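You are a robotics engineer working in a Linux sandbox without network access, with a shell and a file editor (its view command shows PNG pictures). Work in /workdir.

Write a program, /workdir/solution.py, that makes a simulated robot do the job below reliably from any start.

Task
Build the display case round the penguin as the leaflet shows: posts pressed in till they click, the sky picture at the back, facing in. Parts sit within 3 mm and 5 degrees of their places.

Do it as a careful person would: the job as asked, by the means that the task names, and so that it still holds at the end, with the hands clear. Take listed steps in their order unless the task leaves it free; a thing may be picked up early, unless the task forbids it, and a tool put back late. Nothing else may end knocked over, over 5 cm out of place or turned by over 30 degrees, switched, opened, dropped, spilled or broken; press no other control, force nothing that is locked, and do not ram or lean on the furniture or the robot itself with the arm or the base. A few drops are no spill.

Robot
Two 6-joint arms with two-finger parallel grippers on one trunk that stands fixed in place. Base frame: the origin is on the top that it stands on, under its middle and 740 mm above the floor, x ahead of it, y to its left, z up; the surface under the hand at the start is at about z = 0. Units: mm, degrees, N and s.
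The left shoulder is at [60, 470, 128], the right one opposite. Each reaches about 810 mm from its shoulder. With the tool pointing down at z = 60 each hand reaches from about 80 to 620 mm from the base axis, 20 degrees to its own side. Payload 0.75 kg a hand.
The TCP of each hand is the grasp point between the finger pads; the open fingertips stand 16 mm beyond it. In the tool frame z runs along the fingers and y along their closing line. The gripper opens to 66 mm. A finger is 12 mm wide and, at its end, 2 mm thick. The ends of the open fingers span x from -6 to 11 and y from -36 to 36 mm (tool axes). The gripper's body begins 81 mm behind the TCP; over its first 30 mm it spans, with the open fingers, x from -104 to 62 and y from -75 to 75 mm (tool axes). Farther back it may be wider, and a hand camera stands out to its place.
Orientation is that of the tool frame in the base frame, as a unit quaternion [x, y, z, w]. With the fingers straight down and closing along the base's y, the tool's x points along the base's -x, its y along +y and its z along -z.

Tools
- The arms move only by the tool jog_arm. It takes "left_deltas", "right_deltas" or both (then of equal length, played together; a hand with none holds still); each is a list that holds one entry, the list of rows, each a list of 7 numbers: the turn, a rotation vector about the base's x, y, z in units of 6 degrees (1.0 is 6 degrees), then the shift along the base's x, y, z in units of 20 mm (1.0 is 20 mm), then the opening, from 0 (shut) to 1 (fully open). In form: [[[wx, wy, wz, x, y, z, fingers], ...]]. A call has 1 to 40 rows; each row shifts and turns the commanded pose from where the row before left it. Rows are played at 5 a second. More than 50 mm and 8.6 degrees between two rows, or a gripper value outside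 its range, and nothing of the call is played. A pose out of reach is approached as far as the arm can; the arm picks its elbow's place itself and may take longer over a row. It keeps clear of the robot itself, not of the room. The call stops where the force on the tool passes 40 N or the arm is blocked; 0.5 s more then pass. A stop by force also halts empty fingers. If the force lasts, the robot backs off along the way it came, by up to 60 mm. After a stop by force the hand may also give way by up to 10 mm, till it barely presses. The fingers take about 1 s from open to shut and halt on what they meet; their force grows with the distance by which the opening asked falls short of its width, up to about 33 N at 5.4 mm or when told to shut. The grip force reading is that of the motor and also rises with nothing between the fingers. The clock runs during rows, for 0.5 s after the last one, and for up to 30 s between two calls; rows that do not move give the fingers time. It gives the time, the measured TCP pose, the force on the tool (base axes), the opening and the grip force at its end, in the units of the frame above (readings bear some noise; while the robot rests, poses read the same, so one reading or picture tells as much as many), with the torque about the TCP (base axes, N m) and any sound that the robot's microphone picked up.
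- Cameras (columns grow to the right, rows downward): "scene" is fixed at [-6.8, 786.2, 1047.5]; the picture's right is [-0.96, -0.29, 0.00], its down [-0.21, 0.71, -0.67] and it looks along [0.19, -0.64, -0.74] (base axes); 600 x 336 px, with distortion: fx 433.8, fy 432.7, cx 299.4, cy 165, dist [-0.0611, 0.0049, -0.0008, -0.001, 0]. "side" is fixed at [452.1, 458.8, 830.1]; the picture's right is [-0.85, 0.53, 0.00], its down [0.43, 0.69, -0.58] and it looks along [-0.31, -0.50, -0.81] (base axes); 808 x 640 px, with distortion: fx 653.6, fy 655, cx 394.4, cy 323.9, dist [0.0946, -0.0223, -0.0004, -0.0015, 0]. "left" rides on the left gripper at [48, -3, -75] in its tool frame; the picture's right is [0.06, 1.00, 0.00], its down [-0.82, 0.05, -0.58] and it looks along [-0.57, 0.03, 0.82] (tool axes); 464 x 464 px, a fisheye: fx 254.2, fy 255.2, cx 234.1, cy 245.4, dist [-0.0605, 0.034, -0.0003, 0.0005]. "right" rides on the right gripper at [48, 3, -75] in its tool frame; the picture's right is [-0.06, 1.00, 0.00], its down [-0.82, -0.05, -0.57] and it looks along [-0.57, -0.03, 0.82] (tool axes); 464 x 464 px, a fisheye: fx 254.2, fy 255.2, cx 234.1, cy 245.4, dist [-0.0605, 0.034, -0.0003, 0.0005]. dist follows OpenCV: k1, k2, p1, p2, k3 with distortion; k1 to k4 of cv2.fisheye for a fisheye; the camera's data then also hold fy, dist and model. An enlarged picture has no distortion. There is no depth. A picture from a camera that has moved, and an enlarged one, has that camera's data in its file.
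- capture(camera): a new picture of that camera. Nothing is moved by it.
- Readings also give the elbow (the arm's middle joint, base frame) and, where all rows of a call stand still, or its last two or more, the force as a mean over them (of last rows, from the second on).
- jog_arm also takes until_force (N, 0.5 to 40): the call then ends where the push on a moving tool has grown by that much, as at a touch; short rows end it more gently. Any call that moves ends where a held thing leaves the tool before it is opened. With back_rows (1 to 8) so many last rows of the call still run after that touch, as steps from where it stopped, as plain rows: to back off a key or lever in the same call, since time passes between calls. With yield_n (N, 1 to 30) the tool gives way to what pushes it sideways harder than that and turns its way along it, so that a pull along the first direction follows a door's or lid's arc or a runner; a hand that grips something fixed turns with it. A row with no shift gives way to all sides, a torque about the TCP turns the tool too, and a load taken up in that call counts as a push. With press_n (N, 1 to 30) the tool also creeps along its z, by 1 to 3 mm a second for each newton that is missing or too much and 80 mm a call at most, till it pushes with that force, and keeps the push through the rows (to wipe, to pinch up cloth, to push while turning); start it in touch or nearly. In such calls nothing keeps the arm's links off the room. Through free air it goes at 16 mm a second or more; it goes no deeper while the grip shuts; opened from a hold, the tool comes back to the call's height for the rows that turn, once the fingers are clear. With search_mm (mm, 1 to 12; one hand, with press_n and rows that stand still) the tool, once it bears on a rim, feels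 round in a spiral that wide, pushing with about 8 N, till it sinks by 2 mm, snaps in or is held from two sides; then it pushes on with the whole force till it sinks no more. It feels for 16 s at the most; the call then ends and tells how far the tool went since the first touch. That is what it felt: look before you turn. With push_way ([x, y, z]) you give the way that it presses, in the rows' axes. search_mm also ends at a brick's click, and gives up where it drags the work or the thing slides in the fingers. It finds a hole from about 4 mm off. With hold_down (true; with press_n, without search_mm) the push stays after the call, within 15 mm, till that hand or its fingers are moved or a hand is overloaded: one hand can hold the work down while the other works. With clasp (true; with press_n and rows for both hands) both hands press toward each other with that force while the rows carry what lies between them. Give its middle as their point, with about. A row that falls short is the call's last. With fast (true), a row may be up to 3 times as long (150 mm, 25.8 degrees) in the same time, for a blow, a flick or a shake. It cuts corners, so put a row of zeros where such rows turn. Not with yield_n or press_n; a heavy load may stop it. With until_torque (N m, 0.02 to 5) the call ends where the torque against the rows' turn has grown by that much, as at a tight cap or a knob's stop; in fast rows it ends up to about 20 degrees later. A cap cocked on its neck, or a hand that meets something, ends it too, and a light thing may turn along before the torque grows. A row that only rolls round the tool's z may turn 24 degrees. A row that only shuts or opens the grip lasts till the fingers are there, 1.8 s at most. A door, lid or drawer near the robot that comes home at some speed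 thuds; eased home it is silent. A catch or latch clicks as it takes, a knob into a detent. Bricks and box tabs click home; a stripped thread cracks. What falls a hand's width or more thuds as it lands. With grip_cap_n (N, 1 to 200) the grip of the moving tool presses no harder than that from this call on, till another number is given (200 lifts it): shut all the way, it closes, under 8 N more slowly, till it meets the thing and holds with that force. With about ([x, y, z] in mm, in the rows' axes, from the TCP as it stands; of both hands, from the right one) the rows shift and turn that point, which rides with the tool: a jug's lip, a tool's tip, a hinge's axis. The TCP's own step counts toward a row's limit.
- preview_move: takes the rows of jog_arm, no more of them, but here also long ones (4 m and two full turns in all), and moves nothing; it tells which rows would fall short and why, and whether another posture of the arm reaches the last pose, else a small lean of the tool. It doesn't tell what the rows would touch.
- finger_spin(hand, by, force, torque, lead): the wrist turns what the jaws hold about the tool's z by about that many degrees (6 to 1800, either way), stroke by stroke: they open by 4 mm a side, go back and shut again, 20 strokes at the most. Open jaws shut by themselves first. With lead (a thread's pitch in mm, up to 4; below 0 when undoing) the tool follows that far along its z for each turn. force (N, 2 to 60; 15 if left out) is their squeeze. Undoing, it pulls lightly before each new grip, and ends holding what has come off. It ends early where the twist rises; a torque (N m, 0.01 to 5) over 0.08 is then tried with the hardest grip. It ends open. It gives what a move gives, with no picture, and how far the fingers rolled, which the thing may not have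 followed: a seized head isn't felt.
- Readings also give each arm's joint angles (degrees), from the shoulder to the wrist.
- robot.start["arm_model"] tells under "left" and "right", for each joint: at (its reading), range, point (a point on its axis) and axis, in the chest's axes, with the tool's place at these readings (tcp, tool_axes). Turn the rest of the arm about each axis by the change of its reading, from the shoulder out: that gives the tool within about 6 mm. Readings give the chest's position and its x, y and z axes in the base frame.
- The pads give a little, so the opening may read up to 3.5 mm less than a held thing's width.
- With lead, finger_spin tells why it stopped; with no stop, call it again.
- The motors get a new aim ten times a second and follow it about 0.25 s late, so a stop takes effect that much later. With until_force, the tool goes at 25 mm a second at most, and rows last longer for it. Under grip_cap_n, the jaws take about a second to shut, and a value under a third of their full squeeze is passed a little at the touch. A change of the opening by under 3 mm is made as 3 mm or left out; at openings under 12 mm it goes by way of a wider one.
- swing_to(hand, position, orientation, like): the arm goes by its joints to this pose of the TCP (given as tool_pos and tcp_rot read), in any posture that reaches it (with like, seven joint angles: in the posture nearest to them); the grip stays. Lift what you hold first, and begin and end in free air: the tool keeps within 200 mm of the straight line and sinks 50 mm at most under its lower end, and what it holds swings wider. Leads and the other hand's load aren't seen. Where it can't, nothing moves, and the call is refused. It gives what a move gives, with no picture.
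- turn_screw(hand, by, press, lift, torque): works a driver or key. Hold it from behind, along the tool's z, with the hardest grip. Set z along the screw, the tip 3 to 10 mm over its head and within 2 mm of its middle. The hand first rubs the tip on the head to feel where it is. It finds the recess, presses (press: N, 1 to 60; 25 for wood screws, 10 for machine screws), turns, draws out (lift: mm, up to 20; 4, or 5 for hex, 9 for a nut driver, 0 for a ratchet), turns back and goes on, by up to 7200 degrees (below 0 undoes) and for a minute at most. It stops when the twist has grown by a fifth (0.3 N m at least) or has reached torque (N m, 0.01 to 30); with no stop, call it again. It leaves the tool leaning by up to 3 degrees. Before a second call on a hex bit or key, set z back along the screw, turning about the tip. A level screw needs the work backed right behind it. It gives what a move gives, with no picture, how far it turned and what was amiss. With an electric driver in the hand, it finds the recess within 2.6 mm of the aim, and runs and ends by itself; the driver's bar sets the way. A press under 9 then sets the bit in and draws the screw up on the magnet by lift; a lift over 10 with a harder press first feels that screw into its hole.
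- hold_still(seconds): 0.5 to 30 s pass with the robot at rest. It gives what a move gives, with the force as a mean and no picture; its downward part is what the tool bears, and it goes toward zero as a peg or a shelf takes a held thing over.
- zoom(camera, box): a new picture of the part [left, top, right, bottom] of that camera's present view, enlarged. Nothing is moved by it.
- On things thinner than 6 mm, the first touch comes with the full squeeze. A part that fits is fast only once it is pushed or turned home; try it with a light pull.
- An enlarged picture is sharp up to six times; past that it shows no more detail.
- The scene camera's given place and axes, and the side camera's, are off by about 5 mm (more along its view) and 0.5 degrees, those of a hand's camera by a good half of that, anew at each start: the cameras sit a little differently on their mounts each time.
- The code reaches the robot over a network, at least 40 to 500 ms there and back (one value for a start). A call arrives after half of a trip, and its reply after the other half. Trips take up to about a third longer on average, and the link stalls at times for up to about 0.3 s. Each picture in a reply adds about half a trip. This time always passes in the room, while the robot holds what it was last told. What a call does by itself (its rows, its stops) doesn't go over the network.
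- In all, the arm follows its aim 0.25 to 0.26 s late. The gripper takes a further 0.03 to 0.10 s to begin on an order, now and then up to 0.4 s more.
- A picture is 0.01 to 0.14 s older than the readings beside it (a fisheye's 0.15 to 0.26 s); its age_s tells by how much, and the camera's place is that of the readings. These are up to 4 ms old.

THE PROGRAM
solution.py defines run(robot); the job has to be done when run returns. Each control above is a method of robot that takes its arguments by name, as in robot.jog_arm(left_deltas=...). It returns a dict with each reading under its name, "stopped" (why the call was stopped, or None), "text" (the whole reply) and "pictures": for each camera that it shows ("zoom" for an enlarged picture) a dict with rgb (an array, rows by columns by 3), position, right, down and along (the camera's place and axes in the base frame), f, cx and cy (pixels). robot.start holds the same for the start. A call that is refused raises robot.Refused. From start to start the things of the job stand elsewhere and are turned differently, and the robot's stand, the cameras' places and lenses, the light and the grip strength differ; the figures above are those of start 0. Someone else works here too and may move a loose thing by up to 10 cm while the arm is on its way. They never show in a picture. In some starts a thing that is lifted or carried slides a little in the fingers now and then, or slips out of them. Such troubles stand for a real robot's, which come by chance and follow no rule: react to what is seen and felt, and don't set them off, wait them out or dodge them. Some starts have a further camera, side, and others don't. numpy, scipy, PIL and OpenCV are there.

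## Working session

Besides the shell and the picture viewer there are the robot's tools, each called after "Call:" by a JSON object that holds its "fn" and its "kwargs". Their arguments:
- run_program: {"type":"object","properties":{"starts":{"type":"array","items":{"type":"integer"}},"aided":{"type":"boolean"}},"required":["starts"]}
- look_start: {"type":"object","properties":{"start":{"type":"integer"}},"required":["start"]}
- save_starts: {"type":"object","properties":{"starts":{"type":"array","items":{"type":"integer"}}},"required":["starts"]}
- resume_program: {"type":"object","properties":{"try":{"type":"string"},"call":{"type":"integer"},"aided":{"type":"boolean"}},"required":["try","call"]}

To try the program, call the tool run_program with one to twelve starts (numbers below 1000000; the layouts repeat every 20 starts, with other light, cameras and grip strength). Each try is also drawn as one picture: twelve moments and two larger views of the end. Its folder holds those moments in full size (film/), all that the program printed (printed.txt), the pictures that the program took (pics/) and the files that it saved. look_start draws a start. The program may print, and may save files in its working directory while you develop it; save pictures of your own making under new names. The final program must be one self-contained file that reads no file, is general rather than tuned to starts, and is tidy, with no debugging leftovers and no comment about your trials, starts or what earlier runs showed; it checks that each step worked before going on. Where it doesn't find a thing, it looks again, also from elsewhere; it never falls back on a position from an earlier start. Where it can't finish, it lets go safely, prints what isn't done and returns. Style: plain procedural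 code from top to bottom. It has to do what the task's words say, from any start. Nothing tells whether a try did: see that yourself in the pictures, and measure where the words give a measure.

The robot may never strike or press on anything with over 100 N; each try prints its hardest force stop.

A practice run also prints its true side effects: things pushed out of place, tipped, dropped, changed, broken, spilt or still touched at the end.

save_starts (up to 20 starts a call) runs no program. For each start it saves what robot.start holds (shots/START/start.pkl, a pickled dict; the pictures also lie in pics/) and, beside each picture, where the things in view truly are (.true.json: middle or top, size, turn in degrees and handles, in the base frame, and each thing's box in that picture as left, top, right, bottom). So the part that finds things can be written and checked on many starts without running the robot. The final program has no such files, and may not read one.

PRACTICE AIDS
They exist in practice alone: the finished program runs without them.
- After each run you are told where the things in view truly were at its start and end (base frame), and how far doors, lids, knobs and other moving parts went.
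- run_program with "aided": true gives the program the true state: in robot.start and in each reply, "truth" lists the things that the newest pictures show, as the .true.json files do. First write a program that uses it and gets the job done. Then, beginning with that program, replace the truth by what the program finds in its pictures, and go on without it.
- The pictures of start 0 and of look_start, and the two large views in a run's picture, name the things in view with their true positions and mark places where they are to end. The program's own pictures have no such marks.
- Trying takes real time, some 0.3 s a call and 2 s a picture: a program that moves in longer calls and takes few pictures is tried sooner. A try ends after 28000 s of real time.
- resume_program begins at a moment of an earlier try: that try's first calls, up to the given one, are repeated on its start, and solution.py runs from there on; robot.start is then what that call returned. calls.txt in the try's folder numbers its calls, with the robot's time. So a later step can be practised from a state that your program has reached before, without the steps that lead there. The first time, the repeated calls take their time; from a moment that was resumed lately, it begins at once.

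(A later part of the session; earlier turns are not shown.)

Call:
{"fn": "run_program", "kwargs": {"starts": [328,316,317,318,319,321,327,332]}}

```text
start 328: the program ran to its end; ended at 1038 s after 915 calls; force stops 0; side effects: none; picture: runs/033_start328/film.png
truly, at the start (base frame, mm): sky pane middle [370.0, -165.0, 68.0], turned -90.0 degrees; clear pane middle [310.0, -165.0, 68.0], turned -90.0 degrees; clear pane middle [250.0, -165.0, 68.0], turned -90.0 degrees; clear pane middle [190.0, -165.0, 68.0], turned -90.0 degrees; case lid middle [228.0, 353.0, 22.0], turned 89.0 degrees; grooved corner post middle [355.0, 340.0, 75.0], turned -90.0 degrees; grooved corner post middle [355.0, 285.0, 75.0], turned -90.0 degrees; grooved corner post middle [355.0, 230.0, 75.0], turned -90.0 degrees; grooved corner post middle [355.0, 175.0, 75.0], turned -90.0 degrees; penguin plinth middle [275.0, 50.0, 54.0], turned -90.0 degrees; blue work board middle [295.0, 50.0, 16.0], turned -90.0 degrees; display case leaflet middle [576.0, 70.0, 133.0], turned -89.0 degrees; clay doughnut middle [240.0, 630.0, 9.0], turned 90.0 degrees
truly, at the end (base frame, mm): sky pane middle [327.0, 53.0, 86.0], turned -88.0 degrees; clear pane middle [310.0, -165.0, 68.0], turned -90.0 degrees; clear pane middle [250.0, -165.0, 68.0], turned -90.0 degrees; clear pane middle [190.0, -163.0, 68.0], turned -90.0 degrees; case lid middle [228.0, 353.0, 22.0], turned 89.0 degrees; grooved corner post middle [328.0, 0.0, 83.0], turned -88.0 degrees; grooved corner post middle [224.0, -3.0, 83.0], turned -88.0 degrees; grooved corner post middle [221.0, 101.0, 83.0], turned -88.0 degrees; grooved corner post middle [325.0, 104.0, 83.0], turned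 -88.0 degrees; penguin plinth middle [275.0, 51.0, 54.0], turned -88.0 degrees; blue work board middle [295.0, 50.0, 16.0], turned -90.0 degrees; display case leaflet middle [576.0, 70.0, 133.0], turned -89.0 degrees; clay doughnut middle [240.0, 630.0, 9.0], turned 90.0 degrees
Stopped, since a pane sticks in its grooves. Not done: left pane, right pane, front pane, lid.

start 316: the program ran to its end; ended at 1190 s after 1060 calls; force stops 0; side effects: none; picture: runs/033_start316/film.png
truly, at the start (base frame, mm): sky pane middle [370.0, -215.0, 68.0], turned -90.0 degrees; clear pane middle [310.0, -215.0, 68.0], turned -90.0 degrees; clear pane middle [250.0, -215.0, 68.0], turned -90.0 degrees; clear pane middle [190.0, -215.0, 68.0], turned -90.0 degrees; case lid middle [148.0, 215.0, 22.0], turned -15.0 degrees; grooved corner post middle [355.0, 290.0, 75.0], turned -90.0 degrees; grooved corner post middle [355.0, 235.0, 75.0], turned -90.0 degrees; grooved corner post middle [355.0, 180.0, 75.0], turned -90.0 degrees; grooved corner post middle [355.0, 125.0, 75.0], turned -90.0 degrees; penguin plinth middle [275.0, 0.0, 54.0], turned -90.0 degrees; blue work board middle [295.0, 0.0, 16.0], turned -90.0 degrees; display case leaflet middle [582.0, -80.0, 133.0], turned -92.0 degrees; clay doughnut middle [240.0, 580.0, 9.0], turned 90.0 degrees
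truly, at the end (base frame, mm): sky pane middle [326.0, 1.0, 86.0], turned -90.0 degrees; clear pane middle [275.0, -51.0, 86.0], turned 180.0 degrees; clear pane middle [222.0, 2.0, 86.0], turned -90.0 degrees; clear pane middle [275.0, 53.0, 86.0], turned 0.0 degrees; case lid middle [275.0, 0.0, 154.0], turned 0.0 degrees; grooved corner post middle [327.0, -51.0, 83.0], turned -90.0 degrees; grooved corner post middle [223.0, -51.0, 83.0], turned -90.0 degrees; grooved corner post middle [223.0, 53.0, 83.0], turned -90.0 degrees; grooved corner post middle [327.0, 53.0, 83.0], turned -90.0 degrees; penguin plinth middle [275.0, 1.0, 54.0], turned -90.0 degrees; blue work board middle [295.0, 0.0, 16.0], turned -90.0 degrees; display case leaflet middle [582.0, -80.0, 133.0], turned -92.0 degrees; clay doughnut middle [240.0, 580.0, 9.0], turned 90.0 degrees
The display case is built.

start 317: the program ran to its end; ended at 820 s after 693 calls; force stops 0; side effects: none; picture: runs/033_start317/film.png
truly, at the start (base frame, mm): sky pane middle [420.0, -215.0, 68.0], turned -90.0 degrees; clear pane middle [360.0, -215.0, 68.0], turned -90.0 degrees; clear pane middle [300.0, -215.0, 68.0], turned -90.0 degrees; clear pane middle [240.0, -215.0, 68.0], turned -90.0 degrees; case lid middle [189.0, 229.0, 21.0], turned -105.0 degrees; grooved corner post middle [405.0, 290.0, 75.0], turned -90.0 degrees; grooved corner post middle [405.0, 235.0, 75.0], turned -90.0 degrees; grooved corner post middle [405.0, 180.0, 75.0], turned -90.0 degrees; grooved corner post middle [405.0, 125.0, 75.0], turned -90.0 degrees; penguin plinth middle [325.0, 0.0, 54.0], turned -90.0 degrees; blue work board middle [345.0, 0.0, 16.0], turned -90.0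 degrees; display case leaflet middle [618.0, -52.0, 133.0], turned -92.0 degrees
truly, at the end (base frame, mm): sky pane middle [376.0, 1.0, 86.0], turned -90.0 degrees; clear pane middle [324.0, -51.0, 86.0], turned 180.0 degrees; clear pane middle [294.0, -217.0, 86.0], turned -91.0 degrees; clear pane middle [325.0, 53.0, 86.0], turned 0.0 degrees; case lid middle [188.0, 229.0, 21.0], turned -104.0 degrees; grooved corner post middle [377.0, -51.0, 83.0], turned -90.0 degrees; grooved corner post middle [273.0, -51.0, 83.0], turned -90.0 degrees; grooved corner post middle [273.0, 53.0, 83.0], turned -90.0 degrees; grooved corner post middle [377.0, 53.0, 83.0], turned -89.0 degrees; penguin plinth middle [325.0, 1.0, 54.0], turned -90.0 degrees; blue work board middle [345.0, 0.0, 16.0], turned -90.0 degrees; display case leaflet middle [618.0, -52.0, 133.0], turned -92.0 degrees; clay doughnut middle [290.0, 580.0, 9.0], turned 90.0 degrees
Stopped, since the posts are not to be seen. Not done: front pane, lid.

start 318: the program ran to its end; ended at 858 s after 767 calls; force stops 0; side effects: none; picture: runs/033_start318/film.png
truly, at the start (base frame, mm): sky pane middle [370.0, -215.0, 68.0], turned -90.0 degrees; clear pane middle [310.0, -215.0, 68.0], turned -90.0 degrees; clear pane middle [250.0, -215.0, 68.0], turned -90.0 degrees; clear pane middle [190.0, -215.0, 68.0], turned -90.0 degrees; case lid middle [151.0, 177.0, 22.0], turned -1.0 degrees; grooved corner post middle [355.0, 290.0, 75.0], turned -90.0 degrees; grooved corner post middle [355.0, 235.0, 75.0], turned -90.0 degrees; grooved corner post middle [355.0, 180.0, 75.0], turned -90.0 degrees; grooved corner post middle [355.0, 125.0, 75.0], turned -90.0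 degrees; penguin plinth middle [275.0, 0.0, 54.0], turned -90.0 degrees; blue work board middle [295.0, 0.0, 16.0], turned -90.0 degrees; display case leaflet middle [571.0, -26.0, 133.0], turned -93.0 degrees
truly, at the end (base frame, mm): sky pane middle [327.0, -1.0, 86.0], turned -90.0 degrees; clear pane middle [275.0, -53.0, 86.0], turned 180.0 degrees; clear pane middle [222.0, 0.0, 86.0], turned -90.0 degrees; clear pane middle [275.0, 52.0, 86.0], turned 0.0 degrees; case lid middle [275.0, 0.0, 154.0], turned 0.0 degrees; grooved corner post middle [327.0, -52.0, 83.0], turned -90.0 degrees; grooved corner post middle [223.0, -52.0, 83.0], turned -90.0 degrees; grooved corner post middle [223.0, 52.0, 83.0], turned -90.0 degrees; grooved corner post middle [327.0, 52.0, 83.0], turned -90.0 degrees; penguin plinth middle [275.0, 0.0, 54.0], turned -90.0 degrees; blue work board middle [295.0, 0.0, 16.0], turned -90.0 degrees; display case leaflet middle [571.0, -26.0, 133.0], turned -93.0 degrees; clay doughnut middle [240.0, 580.0, 9.0], turned 90.0 degrees
The display case is built.

start 319: the program ran to its end; ended at 950 s after 682 calls; force stops 0; side effects: none; picture: runs/033_start319/film.png
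truly, at the start (base frame, mm): sky pane middle [420.0, -165.0, 68.0], turned -90.0 degrees; clear pane middle [360.0, -165.0, 68.0], turned -90.0 degrees; clear pane middle [300.0, -165.0, 68.0], turned -90.0 degrees; clear pane middle [240.0, -165.0, 68.0], turned -90.0 degrees; case lid middle [287.0, 348.0, 22.0], turned 12.0 degrees; grooved corner post middle [405.0, 340.0, 75.0], turned -90.0 degrees; grooved corner post middle [405.0, 285.0, 75.0], turned -90.0 degrees; grooved corner post middle [405.0, 230.0, 75.0], turned -90.0 degrees; grooved corner post middle [405.0, 175.0, 75.0], turned -90.0 degrees; penguin plinth middle [325.0, 50.0, 54.0], turned -90.0 degrees; blue work board middle [345.0, 50.0, 16.0], turned -90.0 degrees; display case leaflet middle [641.0, 57.0, 133.0], turned -89.0 degrees; clay doughnut middle [290.0, 630.0, 9.0], turned 90.0 degrees
truly, at the end (base frame, mm): sky pane middle [376.0, 50.0, 86.0], turned -90.0 degrees; clear pane middle [325.0, -2.0, 86.0], turned 180.0 degrees; clear pane middle [298.0, -169.0, 68.0], turned -90.0 degrees; clear pane middle [325.0, 102.0, 86.0], turned 0.0 degrees; case lid middle [287.0, 348.0, 22.0], turned 12.0 degrees; grooved corner post middle [377.0, -2.0, 83.0], turned -89.0 degrees; grooved corner post middle [273.0, -2.0, 83.0], turned -90.0 degrees; grooved corner post middle [273.0, 102.0, 83.0], turned -90.0 degrees; grooved corner post middle [377.0, 102.0, 83.0], turned -90.0 degrees; penguin plinth middle [325.0, 50.0, 54.0], turned -90.0 degrees; blue work board middle [345.0, 50.0, 16.0], turned -90.0 degrees; display case leaflet middle [641.0, 57.0, 133.0], turned -89.0 degrees; clay doughnut middle [290.0, 630.0, 9.0], turned 90.0 degrees
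Stopped, since the posts are not to be seen. Not done: front pane, lid.

start 321: the program ran to its end; ended at 430 s after 381 calls; force stops 0; side effects: none; picture: runs/033_start321/film.png
truly, at the start (base frame, mm): sky pane middle [420.0, -165.0, 68.0], turned -90.0 degrees; clear pane middle [360.0, -165.0, 68.0], turned -90.0 degrees; clear pane middle [300.0, -165.0, 68.0], turned -90.0 degrees; clear pane middle [240.0, -165.0, 68.0], turned -90.0 degrees; case lid middle [256.0, 329.0, 22.0], turned -93.0 degrees; grooved corner post middle [405.0, 340.0, 75.0], turned -90.0 degrees; grooved corner post middle [405.0, 285.0, 75.0], turned -90.0 degrees; grooved corner post middle [405.0, 230.0, 75.0], turned -90.0 degrees; grooved corner post middle [405.0, 175.0, 75.0], turned -90.0 degrees; penguin plinth middle [325.0, 50.0, 54.0], turned -90.0 degrees; blue work board middle [345.0, 50.0, 16.0], turned -90.0 degrees; display case leaflet middle [634.0, -27.0, 133.0], turned -90.0 degrees
truly, at the end (base frame, mm): sky pane middle [422.0, -165.0, 68.0], turned -90.0 degrees; clear pane middle [360.0, -165.0, 68.0], turned -90.0 degrees; clear pane middle [300.0, -165.0, 68.0], turned -90.0 degrees; clear pane middle [240.0, -165.0, 68.0], turned -90.0 degrees; case lid middle [256.0, 329.0, 22.0], turned -93.0 degrees; grooved corner post middle [376.0, -2.0, 83.0], turned -90.0 degrees; grooved corner post middle [272.0, -1.0, 83.0], turned -90.0 degrees; grooved corner post middle [273.0, 103.0, 83.0], turned -90.0 degrees; grooved corner post middle [377.0, 102.0, 83.0], turned -90.0 degrees; penguin plinth middle [324.0, 51.0, 54.0], turned -91.0 degrees; blue work board middle [345.0, 50.0, 16.0], turned -90.0 degrees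; display case leaflet middle [634.0, -27.0, 133.0], turned -90.0 degrees; clay doughnut middle [290.0, 630.0, 9.0], turned 90.0 degrees
Stopped, since a place is out of the right hand's reach. Not done: sky pane, left pane, right pane, front pane, lid.

start 327: the program ran to its end; ended at 735 s after 645 calls; force stops 0; side effects: none; picture: runs/033_start327/film.png
truly, at the start (base frame, mm): sky pane middle [420.0, -265.0, 68.0], turned -90.0 degrees; clear pane middle [360.0, -265.0, 68.0], turned -90.0 degrees; clear pane middle [300.0, -265.0, 68.0], turned -90.0 degrees; clear pane middle [240.0, -265.0, 68.0], turned -90.0 degrees; case lid middle [263.0, 218.0, 22.0], turned 65.0 degrees; grooved corner post middle [405.0, 240.0, 75.0], turned -90.0 degrees; grooved corner post middle [405.0, 185.0, 75.0], turned -90.0 degrees; grooved corner post middle [405.0, 130.0, 75.0], turned -90.0 degrees; grooved corner post middle [405.0, 75.0, 75.0], turned -90.0 degrees; penguin plinth middle [325.0, -50.0, 54.0], turned -90.0 degrees; blue work board middle [345.0, -50.0, 16.0], turned -90.0 degrees; display case leaflet middle [628.0, 3.0, 133.0], turned -91.0 degrees
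truly, at the end (base frame, mm): sky pane middle [376.0, -49.0, 86.0], turned -90.0 degrees; clear pane middle [324.0, -101.0, 86.0], turned 180.0 degrees; clear pane middle [300.0, -264.0, 68.0], turned -90.0 degrees; clear pane middle [325.0, 3.0, 86.0], turned 180.0 degrees; case lid middle [263.0, 218.0, 22.0], turned 65.0 degrees; grooved corner post middle [376.0, -101.0, 83.0], turned -89.0 degrees; grooved corner post middle [272.0, -101.0, 83.0], turned -89.0 degrees; grooved corner post middle [273.0, 3.0, 83.0], turned -90.0 degrees; grooved corner post middle [377.0, 3.0, 83.0], turned -90.0 degrees; penguin plinth middle [324.0, -49.0, 54.0], turned -90.0 degrees; blue work board middle [345.0, -50.0, 16.0], turned -90.0 degrees; display case leaflet middle [628.0, 3.0, 133.0], turned -91.0 degrees; clay doughnut middle [290.0, 530.0, 9.0], turned 90.0 degrees
Stopped, since the posts are not to be seen. Not done: front pane, lid.

start 332: the program ran to its end; ended at 937 s after 863 calls; force stops 0; side effects: none; picture: runs/033_start332/film.png
truly, at the start (base frame, mm): sky pane middle [370.0, -265.0, 68.0], turned -90.0 degrees; clear pane middle [310.0, -265.0, 68.0], turned -90.0 degrees; clear pane middle [250.0, -265.0, 68.0], turned -90.0 degrees; clear pane middle [190.0, -265.0, 68.0], turned -90.0 degrees; case lid middle [229.0, 256.0, 22.0], turned -1.0 degrees; grooved corner post middle [355.0, 240.0, 75.0], turned -90.0 degrees; grooved corner post middle [355.0, 185.0, 75.0], turned -90.0 degrees; grooved corner post middle [355.0, 130.0, 75.0], turned -90.0 degrees; grooved corner post middle [355.0, 75.0, 75.0], turned -90.0 degrees; penguin plinth middle [275.0, -50.0, 54.0], turned -90.0 degrees; blue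 work board middle [295.0, -50.0, 16.0], turned -90.0 degrees; display case leaflet middle [582.0, -56.0, 133.0], turned -89.0 degrees
truly, at the end (base frame, mm): sky pane middle [344.0, -49.0, 64.0], turned -90.0 degrees; clear pane middle [310.0, -265.0, 68.0], turned -90.0 degrees; clear pane middle [250.0, -265.0, 68.0], turned -90.0 degrees; clear pane middle [123.0, -266.0, 8.0], turned -90.0 degrees; case lid middle [229.0, 256.0, 22.0], turned -1.0 degrees; grooved corner post middle [326.0, -102.0, 83.0], turned -90.0 degrees; grooved corner post middle [222.0, -101.0, 83.0], turned -90.0 degrees; grooved corner post middle [223.0, 3.0, 83.0], turned -90.0 degrees; grooved corner post middle [327.0, 2.0, 83.0], turned -90.0 degrees; penguin plinth middle [275.0, -49.0, 54.0], turned -90.0 degrees; blue work board middle [295.0, -50.0, 16.0], turned -90.0 degrees; display case leaflet middle [582.0, -56.0, 133.0], turned -89.0 degrees; clay doughnut middle [240.0, 530.0, 9.0], turned 90.0 degrees
Stopped, since the posts are not to be seen. Not done: left pane, right pane, front pane, lid.
```

```bash
cd /workdir; ls; ls src; wc -l src/*.py; dev/sm 033
```

```text
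dev
pics
runs
shots
solution.py
src
start0
a_base.py
b_arm.py
c_posts.py
d_panes.py
e_lid.py
f_job.py
mk
old1
old2
old3
old4
old5
x1.py
x10.py
x11.py
x2.py
x3.py
x4.py
x5.py
x6.py
x7.py
x8.py
x9.py
z_debug.py
  434 src/a_base.py
  304 src/b_arm.py
  160 src/c_posts.py
  240 src/d_panes.py
  154 src/e_lid.py
   76 src/f_job.py
   74 src/x1.py
   51 src/x10.py
   25 src/x11.py
   74 src/x2.py
   14 src/x3.py
   22 src/x4.py
   12 src/x5.py
   28 src/x6.py
    6 src/x7.py
   27 src/x8.py
   23 src/x9.py
   65 src/z_debug.py
 1789 total
316: P P <97  n20 !! INJECT case 15 316 -2> P P | backr | leftl <381  n86 !! INJECT case 62 334 -12> <394  n92 RETRY the posts are not to be seen> | leftl <420  n103 RETRY the posts are not to be seen> | leftl <460  n115 peck> <470  n115 peck> <479  n115 peck> <487  n115 peck> <497  n115 peck> <499  n115 NOT IN> <535  n125 peck> <545  n125 peck> <554  n125 peck> <564  n125 peck> <574  n125 peck> <576  n125 NOT IN> <606  n135 peck> <616  n135 peck> <625  n135 peck> <632  n135 peck> <641  n135 peck> <643  n135 NOT IN> <678  n145 peck> <685  n145 peck> <695  n145 peck> <704  n145 peck> <712  n145 peck> <714  n145 NOT IN> <716  n145 RETRY a pane does not go into its grooves> | leftl | rightr | frontr h0.125 | LID <965  n205 !! INJECT tilt 12> <982  n206 !! INJECT case 17 103 -11> <992  n210 RETRY the posts are not to be seen> | LID <1008  n216 NOT SEEN>     [-0.08 0.08 0.01 0.72 -0.59 -0.28]
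317: P P P <162  n35 !! INJECT case 69 86 7> <167  n37 RETRY the plinth is not to be seen> P <177  n40 RETRY the plinth is not to be seen> P P | backr | leftl | rightr | frontr <593  n133 !! INJECT case 48 18 -9> <598  n133 LOST 0> <601  n134 LOST 108> <604  n135 LOST 108> <606  n136 RETRY the right hand's camera does not see the board> | frontr <615  n137 LOST 0> <618  n138 LOST 108> <621  n139 LOST 108> <623  n140 RETRY the right hand's camera does not see the board> | frontr <632  n141 LOST 0> <635  n142 LOST 108> <638  n143 LOST 108> <640  n144 RETRY the right hand's camera does not see the board> | frontr <649  n145 LOST 0> <657  n151 TROUBLE the posts are not to be seen> <668  n153 peck> <673  n153 peck> <677  n153 peck> <682  n153 peck> <686  n153 peck> 
318: P <30  n5 !! INJECT case 29 39 11> <35  n7 RETRY the plinth is not to be seen> P P P P | backr <297  n69 !! INJECT case 44 216 0> <302  n69 LOST 0> <305  n70 LOST 108> <313  n76 RETRY the posts are not to be seen> | backr <328  n82 RETRY the posts are not to be seen> | backr <343  n88 RETRY the posts are not to be seen> | backr | leftl | rightr | frontr | LID <683  n169 !! INJECT tilt 12> <698  n170 !! INJECT case 17 262 7> <708  n174 RETRY the posts are not to be seen> | LID     [-0.02 -0.03 -0.1 -0.31 0.57 -0.19]
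319: P P P <163  n35 !! INJECT case 70 124 0> <168  n37 RETRY the plinth is not to be seen> P P | backr | leftl | rightr | frontr <583  n130 !! INJECT case 63 220 -11> <593  n135 RETRY the posts are not to be seen> | frontr <608  n141 RETRY the posts are not to be seen> | frontr <623  n147 RETRY the posts are not to be seen> | frontr <638  n153 TROUBLE the posts are not to be seen> <657  n155 peck> <661  n155 peck> <665  n155 peck> <670  n155 peck> <675  n155 peck> 
321: P P <91  n20 !! INJECT case 57 320 1> <96  n22 RETRY the plinth is not to be seen> P P P | backr <300  n69 !! INJECT case 58 0 9> <303  n69 RETRY a place is out of the right hand's reach> | backr <310  n70 RETRY a place is out of the right hand's reach> | backr <317  n71 RETRY a place is out of the right hand's reach> | backr <325  n72 TROUBLE a place is out of the right hand's reach> <347  n74 peck> <354  n74 peck> <361  n74 peck> 
327: P <30  n5 !! INJECT case 19 77 -3> P P P | backr | leftr | rightr | frontr <555  n126 !! INJECT case 40 129 -8> <565  n131 RETRY the posts are not to be seen> | frontr <580  n137 RETRY the posts are not to be seen> | frontr <595  n143 RETRY the posts are not to be seen> | frontr <610  n149 TROUBLE the posts are not to be seen> 
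328: P <70  n18 NOT IN> P P P <257  n60 !! INJECT case 52 1 0> <262  n62 RETRY the plinth is not to be seen> P | backr | leftl <438  n99 !! INJECT case 45 37 -2> <451  n105 RETRY the posts are not to be seen> | leftl <485  n117 peck> <492  n117 peck> <504  n117 peck> <515  n117 peck> <528  n117 peck> <536  n117 peck> <545  n117 peck> <555  n117 peck> <565  n117 peck> <567  n117 NOT IN> <574  n122 NOT SEEN> <603  n132 peck> <611  n132 peck> <620  n132 peck> <627  n132 peck> <636  n132 peck> <638  n132 NOT IN> <675  n142 peck> <683  n142 peck> <691  n142 peck> <699  n142 peck> <707  n142 peck> <709  n142 NOT IN> <711  n142 RETRY a pane does not go into its grooves> | leftl <752  n154 peck> <761  n154 peck> <769  n154 peck> <777  n154 peck> <784  n154 peck> <786  n154 NOT IN> <793  n159 NOT SEEN> <798  n164 NOT SEEN> <803  n169 NOT SEEN> <803  n169 RETRY a pane does not go into its grooves> | leftl <869  n186 TROUBLE a pane sticks in its grooves> <896  n188 peck> 
332: P <30  n5 !! INJECT case 24 226 -4> P P P | backr <293  n66 !! INJECT case 29 189 8> <303  n71 RETRY the posts are not to be seen> | backr <331  n82 RETRY the posts are not to be seen> | backr <356  n94 NOT IN> <378  n103 RETRY the posts are not to be seen> | backr h0.004 | leftr <482  n131 RETRY the posts are not to be seen> | leftr <511  n143 peck> <518  n143 peck> <529  n143 peck> <537  n143 peck> <544  n143 peck> <546  n143 NOT IN> <577  n153 peck> <587  n153 peck> <598  n153 peck> <612  n153 peck> <626  n153 peck> <628  n153 NOT IN> <661  n163 peck> <670  n163 peck> <675  n163 peck> <683  n163 peck> <691  n163 peck> <693  n163 NOT IN> <726  n173 peck> <735  n173 peck> <744  n173 peck> <752  n173 peck> <758  n173 peck> <760  n173 NOT IN> <762  n173 RETRY a pane does not go into its grooves> | leftr <792  n184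 RETRY the posts are not to be seen> | leftr <819  n195 TROUBLE the posts are not to be seen> <836  n197 peck> <841  n197 peck> <849  n197 peck> <852  n197 peck> <856  n197 peck> 
```

```bash
cd /workdir/src; cat a_base.py
```

```text
"""Builds the display case round the penguin: four posts, the sky pane, three clear panes, the lid.

The joint readings are too coarse for fits this close, so the hands' cameras steer. The work board's
grid tells each hand where it is, and while one hand holds a part, the other watches from the side.
"""
from contextlib import suppress
from types import SimpleNamespace

import cv2
import numpy as np
from scipy.ndimage import gaussian_filter1d
from scipy.spatial.transform import Rotation

# The kit, in mm, in the work board's frame: origin on the table under the plinth's middle,
# x toward the case's back, z up. A box is (x0, y0, z0, x1, y1, z1).
BOARD = (-130, -340, 0, 170, 340, 9)
PLINTH = (-66, -66, 9, 66, 66, 31)
PENGUIN = (-28, -32, 31, 26, 32, 98)
POST_RACK = (60, 103, 9, 100, 312, 25)
RACKED_POSTS = [(80, y) for y in (290, 235, 180, 125)]
RACKED_PANES = [(x, -215) for x in (95, 35, -25, -85)]
RAILS = [(x - 12, y - 45, 9, x + 12, y + 45, 31) for x, y in RACKED_PANES]
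CROSS_BARS = [(-85, y - 6, 9, 95, y + 6, 13) for y in (-249, -181)]
SOCKETS = [(52, -52), (-52, -52), (-52, 52), (52, 52)]
SET_POSTS = [(x - 8, y - 8, 31, x + 8, y + 8, 141) for x, y in SOCKETS]
TINT = np.array([0.526, 0.623, 0.579])


class Trouble(Exception):
    """A step did not work."""


# ---------------------------------------------------------------- frames

def frame(at=(0, 0, 0), turn=(0, 0, 0)):
    """A 4 x 4 pose from a place and a rotation vector in radians."""
    pose = np.eye(4)
    pose[:3, :3] = cv2.Rodrigues(np.array(turn, float))[0]
    pose[:3, 3] = at
    return pose


def shift(x=0, y=0, z=0):
    return frame((x, y, z))


def spin(x=0, y=0, z=0):
    return frame(turn=np.radians([x, y, z]))


def inverse(pose):
    back = np.eye(4)
    back[:3, :3] = pose[:3, :3].T
    back[:3, 3] = -pose[:3, :3].T @ pose[:3, 3]
    return back


def apply(pose, points):
    return np.asarray(points, float) @ pose[:3, :3].T + pose[:3, 3]


def gap(goal, pose):
    """The turn (radians) and the shift that take pose to goal."""
    turn = Rotation.from_matrix(goal[:3, :3] @ pose[:3, :3].T).as_rotvec()
    return np.r_[turn, goal[:3, 3] - pose[:3, 3]]


def aim(at, heading, tilt):
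    """A tool pose whose fingers lean by tilt from straight down toward the heading."""
    return shift(*at) @ spin(z=heading) @ spin(y=180 - tilt)


def yaw_of(pose):
    return np.degrees(np.arctan2(pose[1, 0], pose[0, 0]))


# ---------------------------------------------------------------- pictures

def project(view, points):
    """Pixels of points given in the camera's axes."""
    if view.dist is None:
        scale = 1 / np.maximum(points[..., 2], 1e-3)
    else:
        radius = np.hypot(points[..., 0], points[..., 1]) + 1e-9
        angle = np.arctan2(radius, points[..., 2])
        scale = angle * np.polyval([*view.dist[::-1], 1], angle ** 2) / radius
    return points[..., :2] * scale[..., None] * view.focal + view.centre


def pixels_of(view, points):
    return project(view, apply(inverse(view.pose), points))


def make_view(picture):
    pose = shift(*picture["position"])
    axes = np.c_[picture["right"], picture["down"], picture["along"]]
    pose[:3, :3] = Rotation.from_matrix(axes).as_matrix()
    return SimpleNamespace(
        image=np.asarray(picture["rgb"], np.float32), pose=pose, given=pose,
        focal=np.array([picture["f"], picture.get("fy", picture["f"])]),
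        centre=np.array([picture["cx"], picture["cy"]]) - 0.5,
        dist=picture["dist"] if picture.get("model") == "fisheye" else None)


def sample(image, pixels):
    rows = pixels.reshape(len(pixels), -1, 2).astype(np.float32)
    parts = [cv2.remap(image, rows[i:i + 30000], None, cv2.INTER_LINEAR)
             for i in range(0, len(rows), 30000)]
    return np.concatenate(parts).reshape(pixels.shape[:-1] + image.shape[2:])


def smooth(view):
    return cv2.GaussianBlur(view.image, (0, 0), 0.8)


def blueness(rgb):
    return (rgb[..., 2] - rgb[..., 0]) / (rgb[..., 2] + rgb[..., 0] + 10)


# ---------------------------------------------------------------- fitting edge models
# A model is a list of (kind, edges). Each edge piece is three vectors: its middle, half of its
# length, and the way across it from the thing to its surroundings.

def edge(start, end, outward, step):
    start, end = np.array(start, float), np.array(end, float)
    count = max(1, round(np.linalg.norm(end - start) / step))
    middles = start + (np.arange(count)[:, None] + 0.5) / count * (end - start)
    return np.stack(np.broadcast_arrays(middles, (end - start) * 0.4 / count, np.array(outward, float)), 1)


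def rim(x0, y0, x1, y1, z, step):
    return np.concatenate([edge((x0, y0, z), (x1, y0, z), (0, -1, 0), step),
                           edge((x0, y1, z), (x1, y1, z), (0, 1, 0), step),
                           edge((x0, y0, z), (x0, y1, z), (-1, 0, 0), step),
                           edge((x1, y0, z), (x1, y1, z), (1, 0, 0), step)])


def outline(box, eye, step, radius=0.0):
    """The edges that bound a box with rounded edges as seen from eye."""
    corners = np.array(box, float).reshape(2, 3)
    pieces = [np.zeros((0, 3, 3))]
    for along in range(3):
        i, j = (along + 1) % 3, (along + 2) % 3
        for side_i, side_j in ((-1, -1), (-1, 1), (1, -1), (1, 1)):
            start = corners[0].copy()
            start[i], start[j] = corners[int(side_i > 0), i], corners[int(side_j > 0), j]
            sight = eye - start
            if (sight[i] * side_i > 0) == (sight[j] * side_j > 0):
                continue
            outward = np.zeros(3)
            outward[i], outward[j] = side_i * abs(sight[j]), side_j * abs(sight[i])
            outward /= np.linalg.norm(outward)
            start[[i, j]] -= radius * np.array([side_i, side_j])
            start += radius * outward
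            end = start.copy()
            end[along] = corners[1, along]
            pieces.append(edge(start, end, outward, step))
    return np.concatenate(pieces)


def hidden(points, eye, boxes, margin=0.0):
    """Which points have one of the boxes between them and the eye."""
    boxes = np.array(boxes, float)
    sight = eye - points
    sight = np.where(np.abs(sight) < 1e-6, 1e-6, sight)
    low = (boxes[:, None, :3] - margin - points) / sight
    high = (boxes[:, None, 3:] + margin - points) / sight
    enter, leave = np.minimum(low, high).max(2), np.maximum(low, high).min(2)
    return ((leave > np.maximum(enter, 0)) & (enter < 1)).any(0)


def match(view, pose, kind, edges, reach):
    """Looks across each edge piece for its like in the picture, up to reach mm away.

    Gives the pieces' places, how their pixels move with them, the offsets found in pixels
    (nan for none), the pixels per mm and which pieces could have been seen.
    """
    to_camera = inverse(view.pose) @ pose
    points = apply(to_camera, edges[:, 0])
    pixels = project(view, points)
    inside = ((points[:, 2] > 0.3 * np.linalg.norm(points, axis=1)) & (pixels > 3).all(1)
              & (pixels < np.array(view.image.shape[1::-1]) - 4).all(1))
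    if not inside.any():
        return None
    edges, points, pixels = edges[inside], points[inside], pixels[inside]
    slope = np.stack([project(view, points + 0.01 * axis) - pixels for axis in to_camera[:3, :3].T], 2) * 100
    along = np.einsum("nij,nj->ni", slope, edges[:, 1])
    across = along[:, ::-1] * [-1, 1] / (np.linalg.norm(along, axis=1)[:, None] + 1e-9)
    scale = np.einsum("ni,nij,nj->n", across, slope, edges[:, 2])
    across, scale = across * np.sign(scale)[:, None], np.abs(scale)
    pitch = scale * reach / 12 if kind == "grid" else np.maximum(scale * reach / 12, 0.25)
    steps = np.arange(-16.0, 17)
    probes = (pixels[:, None, None] + (pitch[:, None] * steps)[:, :, None, None] * across[:, None, None]
              + np.linspace(-1, 1, 7)[:, None] * along[:, None, None])
    profile = sample(view.image, probes).mean(2)
    level = profile.mean((1, 2))[:, None] + 10
    lit = cv2.erode(profile.max(2), np.ones((1, 9))) > (40 if kind in ("grid", "on blue") else -1)
    seen = lit[:, 16]
    if kind == "grid":
        seen = seen & (blueness(profile)[:, 6:-6].min(1) > 0.03) & (scale > 0.55)
        bend = gaussian_filter1d(profile[..., :2].mean(2), 2.2, axis=1, order=2, mode="nearest")
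        strength, need = -12 * bend / level * seen[:, None], 0.008
    else:
        rise = 5 * gaussian_filter1d(profile, 2, axis=1, order=1, mode="nearest") / level[..., None]
        untinted = gaussian_filter1d(profile - (profile @ TINT)[..., None] * TINT, 2, axis=1, mode="nearest")
        untinted /= np.linalg.norm(untinted, axis=2, keepdims=True) + 2
        strength, need = {"on blue": (rise[..., 2] - rise[..., 0], 0.06),
                          "tinted": ((rise * untinted).sum(2) + 0.25 * np.abs(rise @ TINT), 3 / level),
                          "walnut": (rise[..., 2], 0.1),
                          "brass": (-rise[..., 1], 0.15),
                          "dark": (rise.mean(2), 0.06),
                          "any": (np.linalg.norm(rise, axis=2), 5 / level)}[kind]
    before, here, after = strength[:, :-2], strength[:, 1:-1], strength[:, 2:]
    peak = (here > before) & (here >= after) & (here > need) & lit[:, 1:-1]
    best = np.where(peak, here * np.exp(-0.5 * (steps[1:-1] / 9) ** 2), 0).argmax(1)
    before, here, after = (part[np.arange(len(best)), best] for part in (before, here, after))
    offset = (steps[best + 1] + 0.5 * (before - after) / (before - 2 * here + after - 1e-12)) * pitch
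    offset[~peak.any(1)] = np.nan
    response = np.einsum("ni,nij->nj", across, slope) @ pose[:3, :3].T
    return apply(pose, edges[:, 0]), response, offset, scale, seen, np.c_[pixels, across]


def fit(pose, views, model, pivot, spread, reaches):
    """Moves a model from pose till its edges lie on those in the views.

    spread tells how far it may move, in its own axes: three turns about the pivot in degrees and
    three shifts in mm. The result tells for edges and grid lines how many were found in place
    and what share that is.
    """
    prior, axes = pose, np.kron(np.eye(2), pose[:3, :3])
    firmness = axes @ np.diag((np.repeat([np.degrees(1), 1], 3) / spread) ** 2) @ axes.T
    for reach in reaches:
        found = [(kind, match(view, pose, kind, edges, min(reach, 4.5) if kind == "grid" else reach), view)
                 for view in views for kind, edges in model(apply(inverse(pose), view.pose[:3, 3]), reach)]
        found = [entry for entry in found if entry[1] is not None]
        if not found:
            return SimpleNamespace(pose=pose, edges=0, edge_share=0, lines=0, line_share=0)
        points, response, offset, scale, seen = (np.concatenate([entry[1][k] for entry in found]) for k in range(5))
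        grid = np.concatenate([np.full(len(entry[1][0]), entry[0] == "grid") for entry in found])
        hit = ~np.isnan(offset)
        jacobian = np.c_[np.cross(points - pivot, response), response][hit]
        noise = np.hypot(np.where(grid, 0.2, 0.45), np.where(grid, 0.12, 0.15) * scale)[hit]
        moved = gap(pose @ inverse(prior) @ shift(*pivot), shift(*pivot))
        step = np.zeros(6)
        for slack in (0.5, 0.3, 0.18, 0.1, 0.06, 0.06):
            width = np.hypot(noise, slack * reach * scale[hit])
            weight = (1 + ((offset[hit] - jacobian @ step) / width / 2) ** 2) ** -2 / width ** 2
            normal = jacobian.T @ (jacobian * weight[:, None]) + firmness
            step = np.linalg.solve(normal, jacobian.T @ (weight * offset[hit]) - firmness @ moved)
        pose = frame(pivot + step[3:], step[:3]) @ shift(*-np.asarray(pivot)) @ pose
    good = hit.copy()
    good[hit] = np.abs(offset[hit] - jacobian @ step) < 2.5 * noise
    return SimpleNamespace(
        pose=pose,
        found=found,  # debug
        edges=(good & ~grid).sum(), edge_share=(good & ~grid).sum() / max(1, (seen & ~grid).sum()),
        lines=(good & grid).sum(), line_share=(good & grid).sum() / max(1, (seen & grid).sum()))


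def change_of(view, before):
    """How much each pixel differs, from 0 to 1, between two pictures taken from one place.
    Colour counts for more than brightness, which exposure and shadows change."""
    ratio = np.log((smooth(view) + 20) / (smooth(before) + 20))
    ratio -= np.median(ratio[before.image.mean(2) > 70], axis=0)
    brightness = ratio.mean(2, keepdims=True)
    return np.tanh(np.linalg.norm(ratio - 0.85 * brightness, axis=2) ** 2 / 0.06 ** 2)


def likeness(view, points):
    """How much each pixel has the colour that these points show, from 0 to 1."""
    ratio = np.log(smooth(view) + 20)
    ratio -= np.median(sample(ratio, pixels_of(view, points)), axis=0)
    brightness = ratio.mean(2, keepdims=True)
    return np.exp(-np.linalg.norm(ratio - 0.9 * brightness, axis=2) ** 2 / 0.14 ** 2)


def find_slid(pose, tool, model, marked, asides):
    """Where a held part has slid and swung to in the fingers, and how clearly it shows there,
    from 0 to 1.

    marked pairs views with images that are 1 where the part may be and 0 elsewhere. asides are
    the shifts to try across the fingers.
    """
    ahead = np.cross(tool[:3, 1], (0, 0, 1))
    shifts = np.array([along * ahead + aside * tool[:3, 1] + (0, 0, up)
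                       for along in range(-8, 9) for aside in asides for up in range(-26, 9)])
    outlines = [model(apply(inverse(pose), view.pose[:3, 3]), 0)[0][1] for view, _ in marked]
    guesses = []
    for swing in range(-14, 15):
        swung = tool @ spin(y=swing) @ inverse(tool) @ pose
        scores = -0.002 * (np.linalg.norm(shifts, axis=1) + abs(swing))
        for (view, mark), edges in zip(marked, outlines):
            level = edges[:, 1, 2] == 0
            weights = 0.25 / np.where(level, level.sum(), (~level).sum())
            for way in (-3, -1.2, 1.2, 3):
                points = apply(swung, edges[:, 0] + way * edges[:, 2]) + shifts[:, None]
                scores -= np.sign(way) * sample(mark, pixels_of(view, points)) @ weights
        guesses.append((shift(*shifts[scores.argmax()]) @ swung, scores.max() / len(marked)))
    return max(guesses, key=lambda guess: guess[1])


def square_guesses(view, height, count):
    """The likeliest poses of a walnut square, 132 mm wide, whose top is at this height."""
    steps = np.arange(-450.0, 451, 3)
    grid = np.stack(np.meshgrid(steps, steps, [0], indexing="ij"), -1)[:, :, 0]
    image = smooth(view)
    guesses = []
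    for yaw in range(-44, 45, 4):
        plane = shift(*view.pose[:2, 3], height) @ spin(z=yaw)
        red, green, blue = np.moveaxis(sample(image, pixels_of(view, apply(plane, grid))), 2, 0)
        brown = np.clip((red - green) / (red + green + 20) / 0.06, 0, 1)
        scores = 2 * cv2.blur(brown, (40, 40))
        for axis, line in ((0, (42, 1)), (1, (1, 42))):
            for side in (1, -1):
                rise = np.tanh(3 * np.log((np.roll(blue, -2 * side, axis) + 20) / (blue + 20))) * brown
                scores += np.roll(cv2.blur(rise, line), -21 * side, axis)
        for _ in range(count):
            best = np.unravel_index(scores.argmax(), scores.shape)
            guesses.append((scores[best], plane @ shift(*grid[best])))
            scores[np.linalg.norm(grid - grid[best], axis=2) < 60] = 0
    chosen = []
    for _, pose in sorted(guesses, key=lambda guess: -guess[0]):
        if all(np.linalg.norm(gap(pose, other)[3:]) > 30 for other in chosen):
            chosen.append(pose)
    return chosen[:count]


# ---------------------------------------------------------------- the board and the fingers

GRID = np.concatenate([edge((x, -330, 9), (x, 330, 9), (1, 0, 0), 10) for x in range(-120, 161, 10)]
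                      + [edge((-120, y, 9), (160, y, 9), (0, 1, 0), 10) for y in range(-330, 331, 10)])
GRID[:, 1] *= 0.75
FINGER = [((9.6, -1.6, 13.9), (11.7, 15.3, -9.5), (0.7, 0, 0.7)),
          ((-3.5, 0.25, 14), (-20.7, 5.1, -34.5), (0, -1, 0)),
          ((6, 0, 16.4), (-1, 0, 16.4), (0, -1, 0))]


def plinth_edges(eye):
    """The plinth's outline in the case's frame, but for the foot of a side that is barely in sight."""
    edges = outline(PLINTH, eye, 8, 0.6)
    beyond = ((eye - edges[:, 0]) * np.sign(edges[:, 0]) * (np.abs(edges[:, 1]) < 0.1))[:, :2].sum(1)
    edges = edges[(edges[:, 0, 2] > 11) | (beyond > 0.35 * eye[2])]
    return edges[~hidden(edges[:, 0] + 1.5 * edges[:, 2], eye, [PLINTH, PENGUIN])]


def board_model(case):
    """The board's rim, racks and grid lines, with the plinth standing at case."""
    wood = [POST_RACK, *RAILS]

    def model(eye, reach):
        case_eye = apply(inverse(case), eye)

        def in_sight(edges, offset, margin):
            points = edges[:, 0] + offset * edges[:, 2]
            return edges[~(hidden(points, eye, wood + CROSS_BARS, margin)
                           | hidden(apply(inverse(case), points), case_eye, [PLINTH, PENGUIN], margin))]

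        plinth = plinth_edges(case_eye) @ case[:3, :3].T
        plinth[:, 0] += case[:3, 3]
        edges = np.concatenate([rim(*BOARD[:2], *BOARD[3:], 8) * [[1], [1], [-1]]]
                               + [outline(box, eye, 8, 0.6) for box in wood])
        return [("on blue", in_sight(edges, 1.5, 0)),
                ("grid", in_sight(GRID, 0, 2)) if reach < 5 else ("walnut", in_sight(plinth, 1.5, 0))]

    return model


def board_guesses(view, edges, span, count):
    """The likeliest poses of the board, judged by where the picture is blue and where not."""
    blue = np.clip((blueness(view.image) - 0.04) / 0.08, -1, 1) * (view.image.max(2) > 50)
    blue = cv2.GaussianBlur(blue.astype(np.float32), (0, 0), 1)
    eye = view.pose[:3, 3]
    points = np.concatenate([edges[:, 0] + way * edges[:, 2] for way in (-9, -4, 4, 9)])
    weights = np.repeat([-1, -1, 1, 1], len(edges)) / np.linalg.norm(points - eye, axis=1)
    steps = np.linspace(-span, span, 2 * round(span / 6) + 1)
    shifts = np.stack(np.meshgrid(steps, steps, [-10, 0, 10]), -1).reshape(-1, 3)
    guesses = []
    for yaw in (-8, -4, 0, 4, 8):
        turned = shift(*eye) @ spin(z=yaw) @ shift(*-eye)
        scores = np.concatenate([sample(blue, pixels_of(view, apply(turned, points) + part[:, None])) @ weights
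                                 for part in np.array_split(shifts, len(shifts) // 500 + 1)])
        for _ in range(2):
            best = shifts[scores.argmax()]
            guesses.append((scores.max(), shift(*best) @ turned))
            scores[np.linalg.norm((shifts - best)[:, :2], axis=1) < 14] = -np.inf
    return [pose for _, pose in sorted(guesses, key=lambda guess: -guess[0])[:count]]


def board_found(view, model, result):
    """Whether the grid and the edges fit, and the edges better than they would one square further on.
    Less proof will do where the board was expected, and no grid where the edges leave no doubt."""
    eye = apply(inverse(result.pose), view.pose[:3, 3])
    need, lead = (0.75, 0) if np.linalg.norm((eye - view.pose[:3, 3])[:2]) < 4 else (1, 5)
    if min(result.lines / 100, result.line_share / 0.25, result.edges / 40, result.edge_share / 0.4) < need:
        if result.edges < 90 or result.edge_share < 0.75:
            return False
        lead = 10
    parts = model(eye, 10)
    for axis in np.eye(3)[:2]:
        counts = []
        for step in (0, 10, -10):
            found = [match(view, result.pose @ shift(*axis * step), kind, edges[np.abs(edges[:, 1] @ axis) < 1], 3)
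                     for kind, edges in parts]
            counts.append(sum(((np.abs(each[2]) < 0.7 + each[3]) & (each[3] > 0.4)).sum() for each in found if each))
        if counts[0] - max(counts[1:]) < lead:
            return False
    return True


def find_board(view, case, span):
    """Where the board is in the frame that the view's pose is given in; None if it isn't seen."""
    eye, model = view.pose[:3, 3], board_model(case)
    spread, wide = (4, 4, 4, 10, 10, 10), (20, 14, 8, 5, 4, 3, 2)
    if span == 0:
        for reaches in ((7, 5, 4, 2), wide):
            result = fit(np.eye(4), [view], model, eye, spread, reaches)
            if board_found(view, model, result):
                return result
    edges = np.concatenate([edges for _, edges in model(eye, 10)])[::2]
    results = [fit(guess, [view], model, eye, spread, wide) for guess in board_guesses(view, edges, max(span, 42), 4)]
    result = max(results, key=lambda each: each.edges * each.edge_share * (each.line_share + 0.1))
    return result if board_found(view, model, result) else None


def finger_model(width):
    """The outline of the finger ends in the tool's frame."""
    pieces = []
    for side in (1, -1):
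        mirror = np.array([1, side, 1])
        for start, end, outward in FINGER:
            pieces.append(edge((np.array(start) + [0, width / 2, 0]) * mirror,
                               (np.array(end) + [0, width / 2, 0]) * mirror, outward * mirror, 3))
    edges = np.concatenate(pieces)
    return lambda eye, reach: [("dark", edges)]
```

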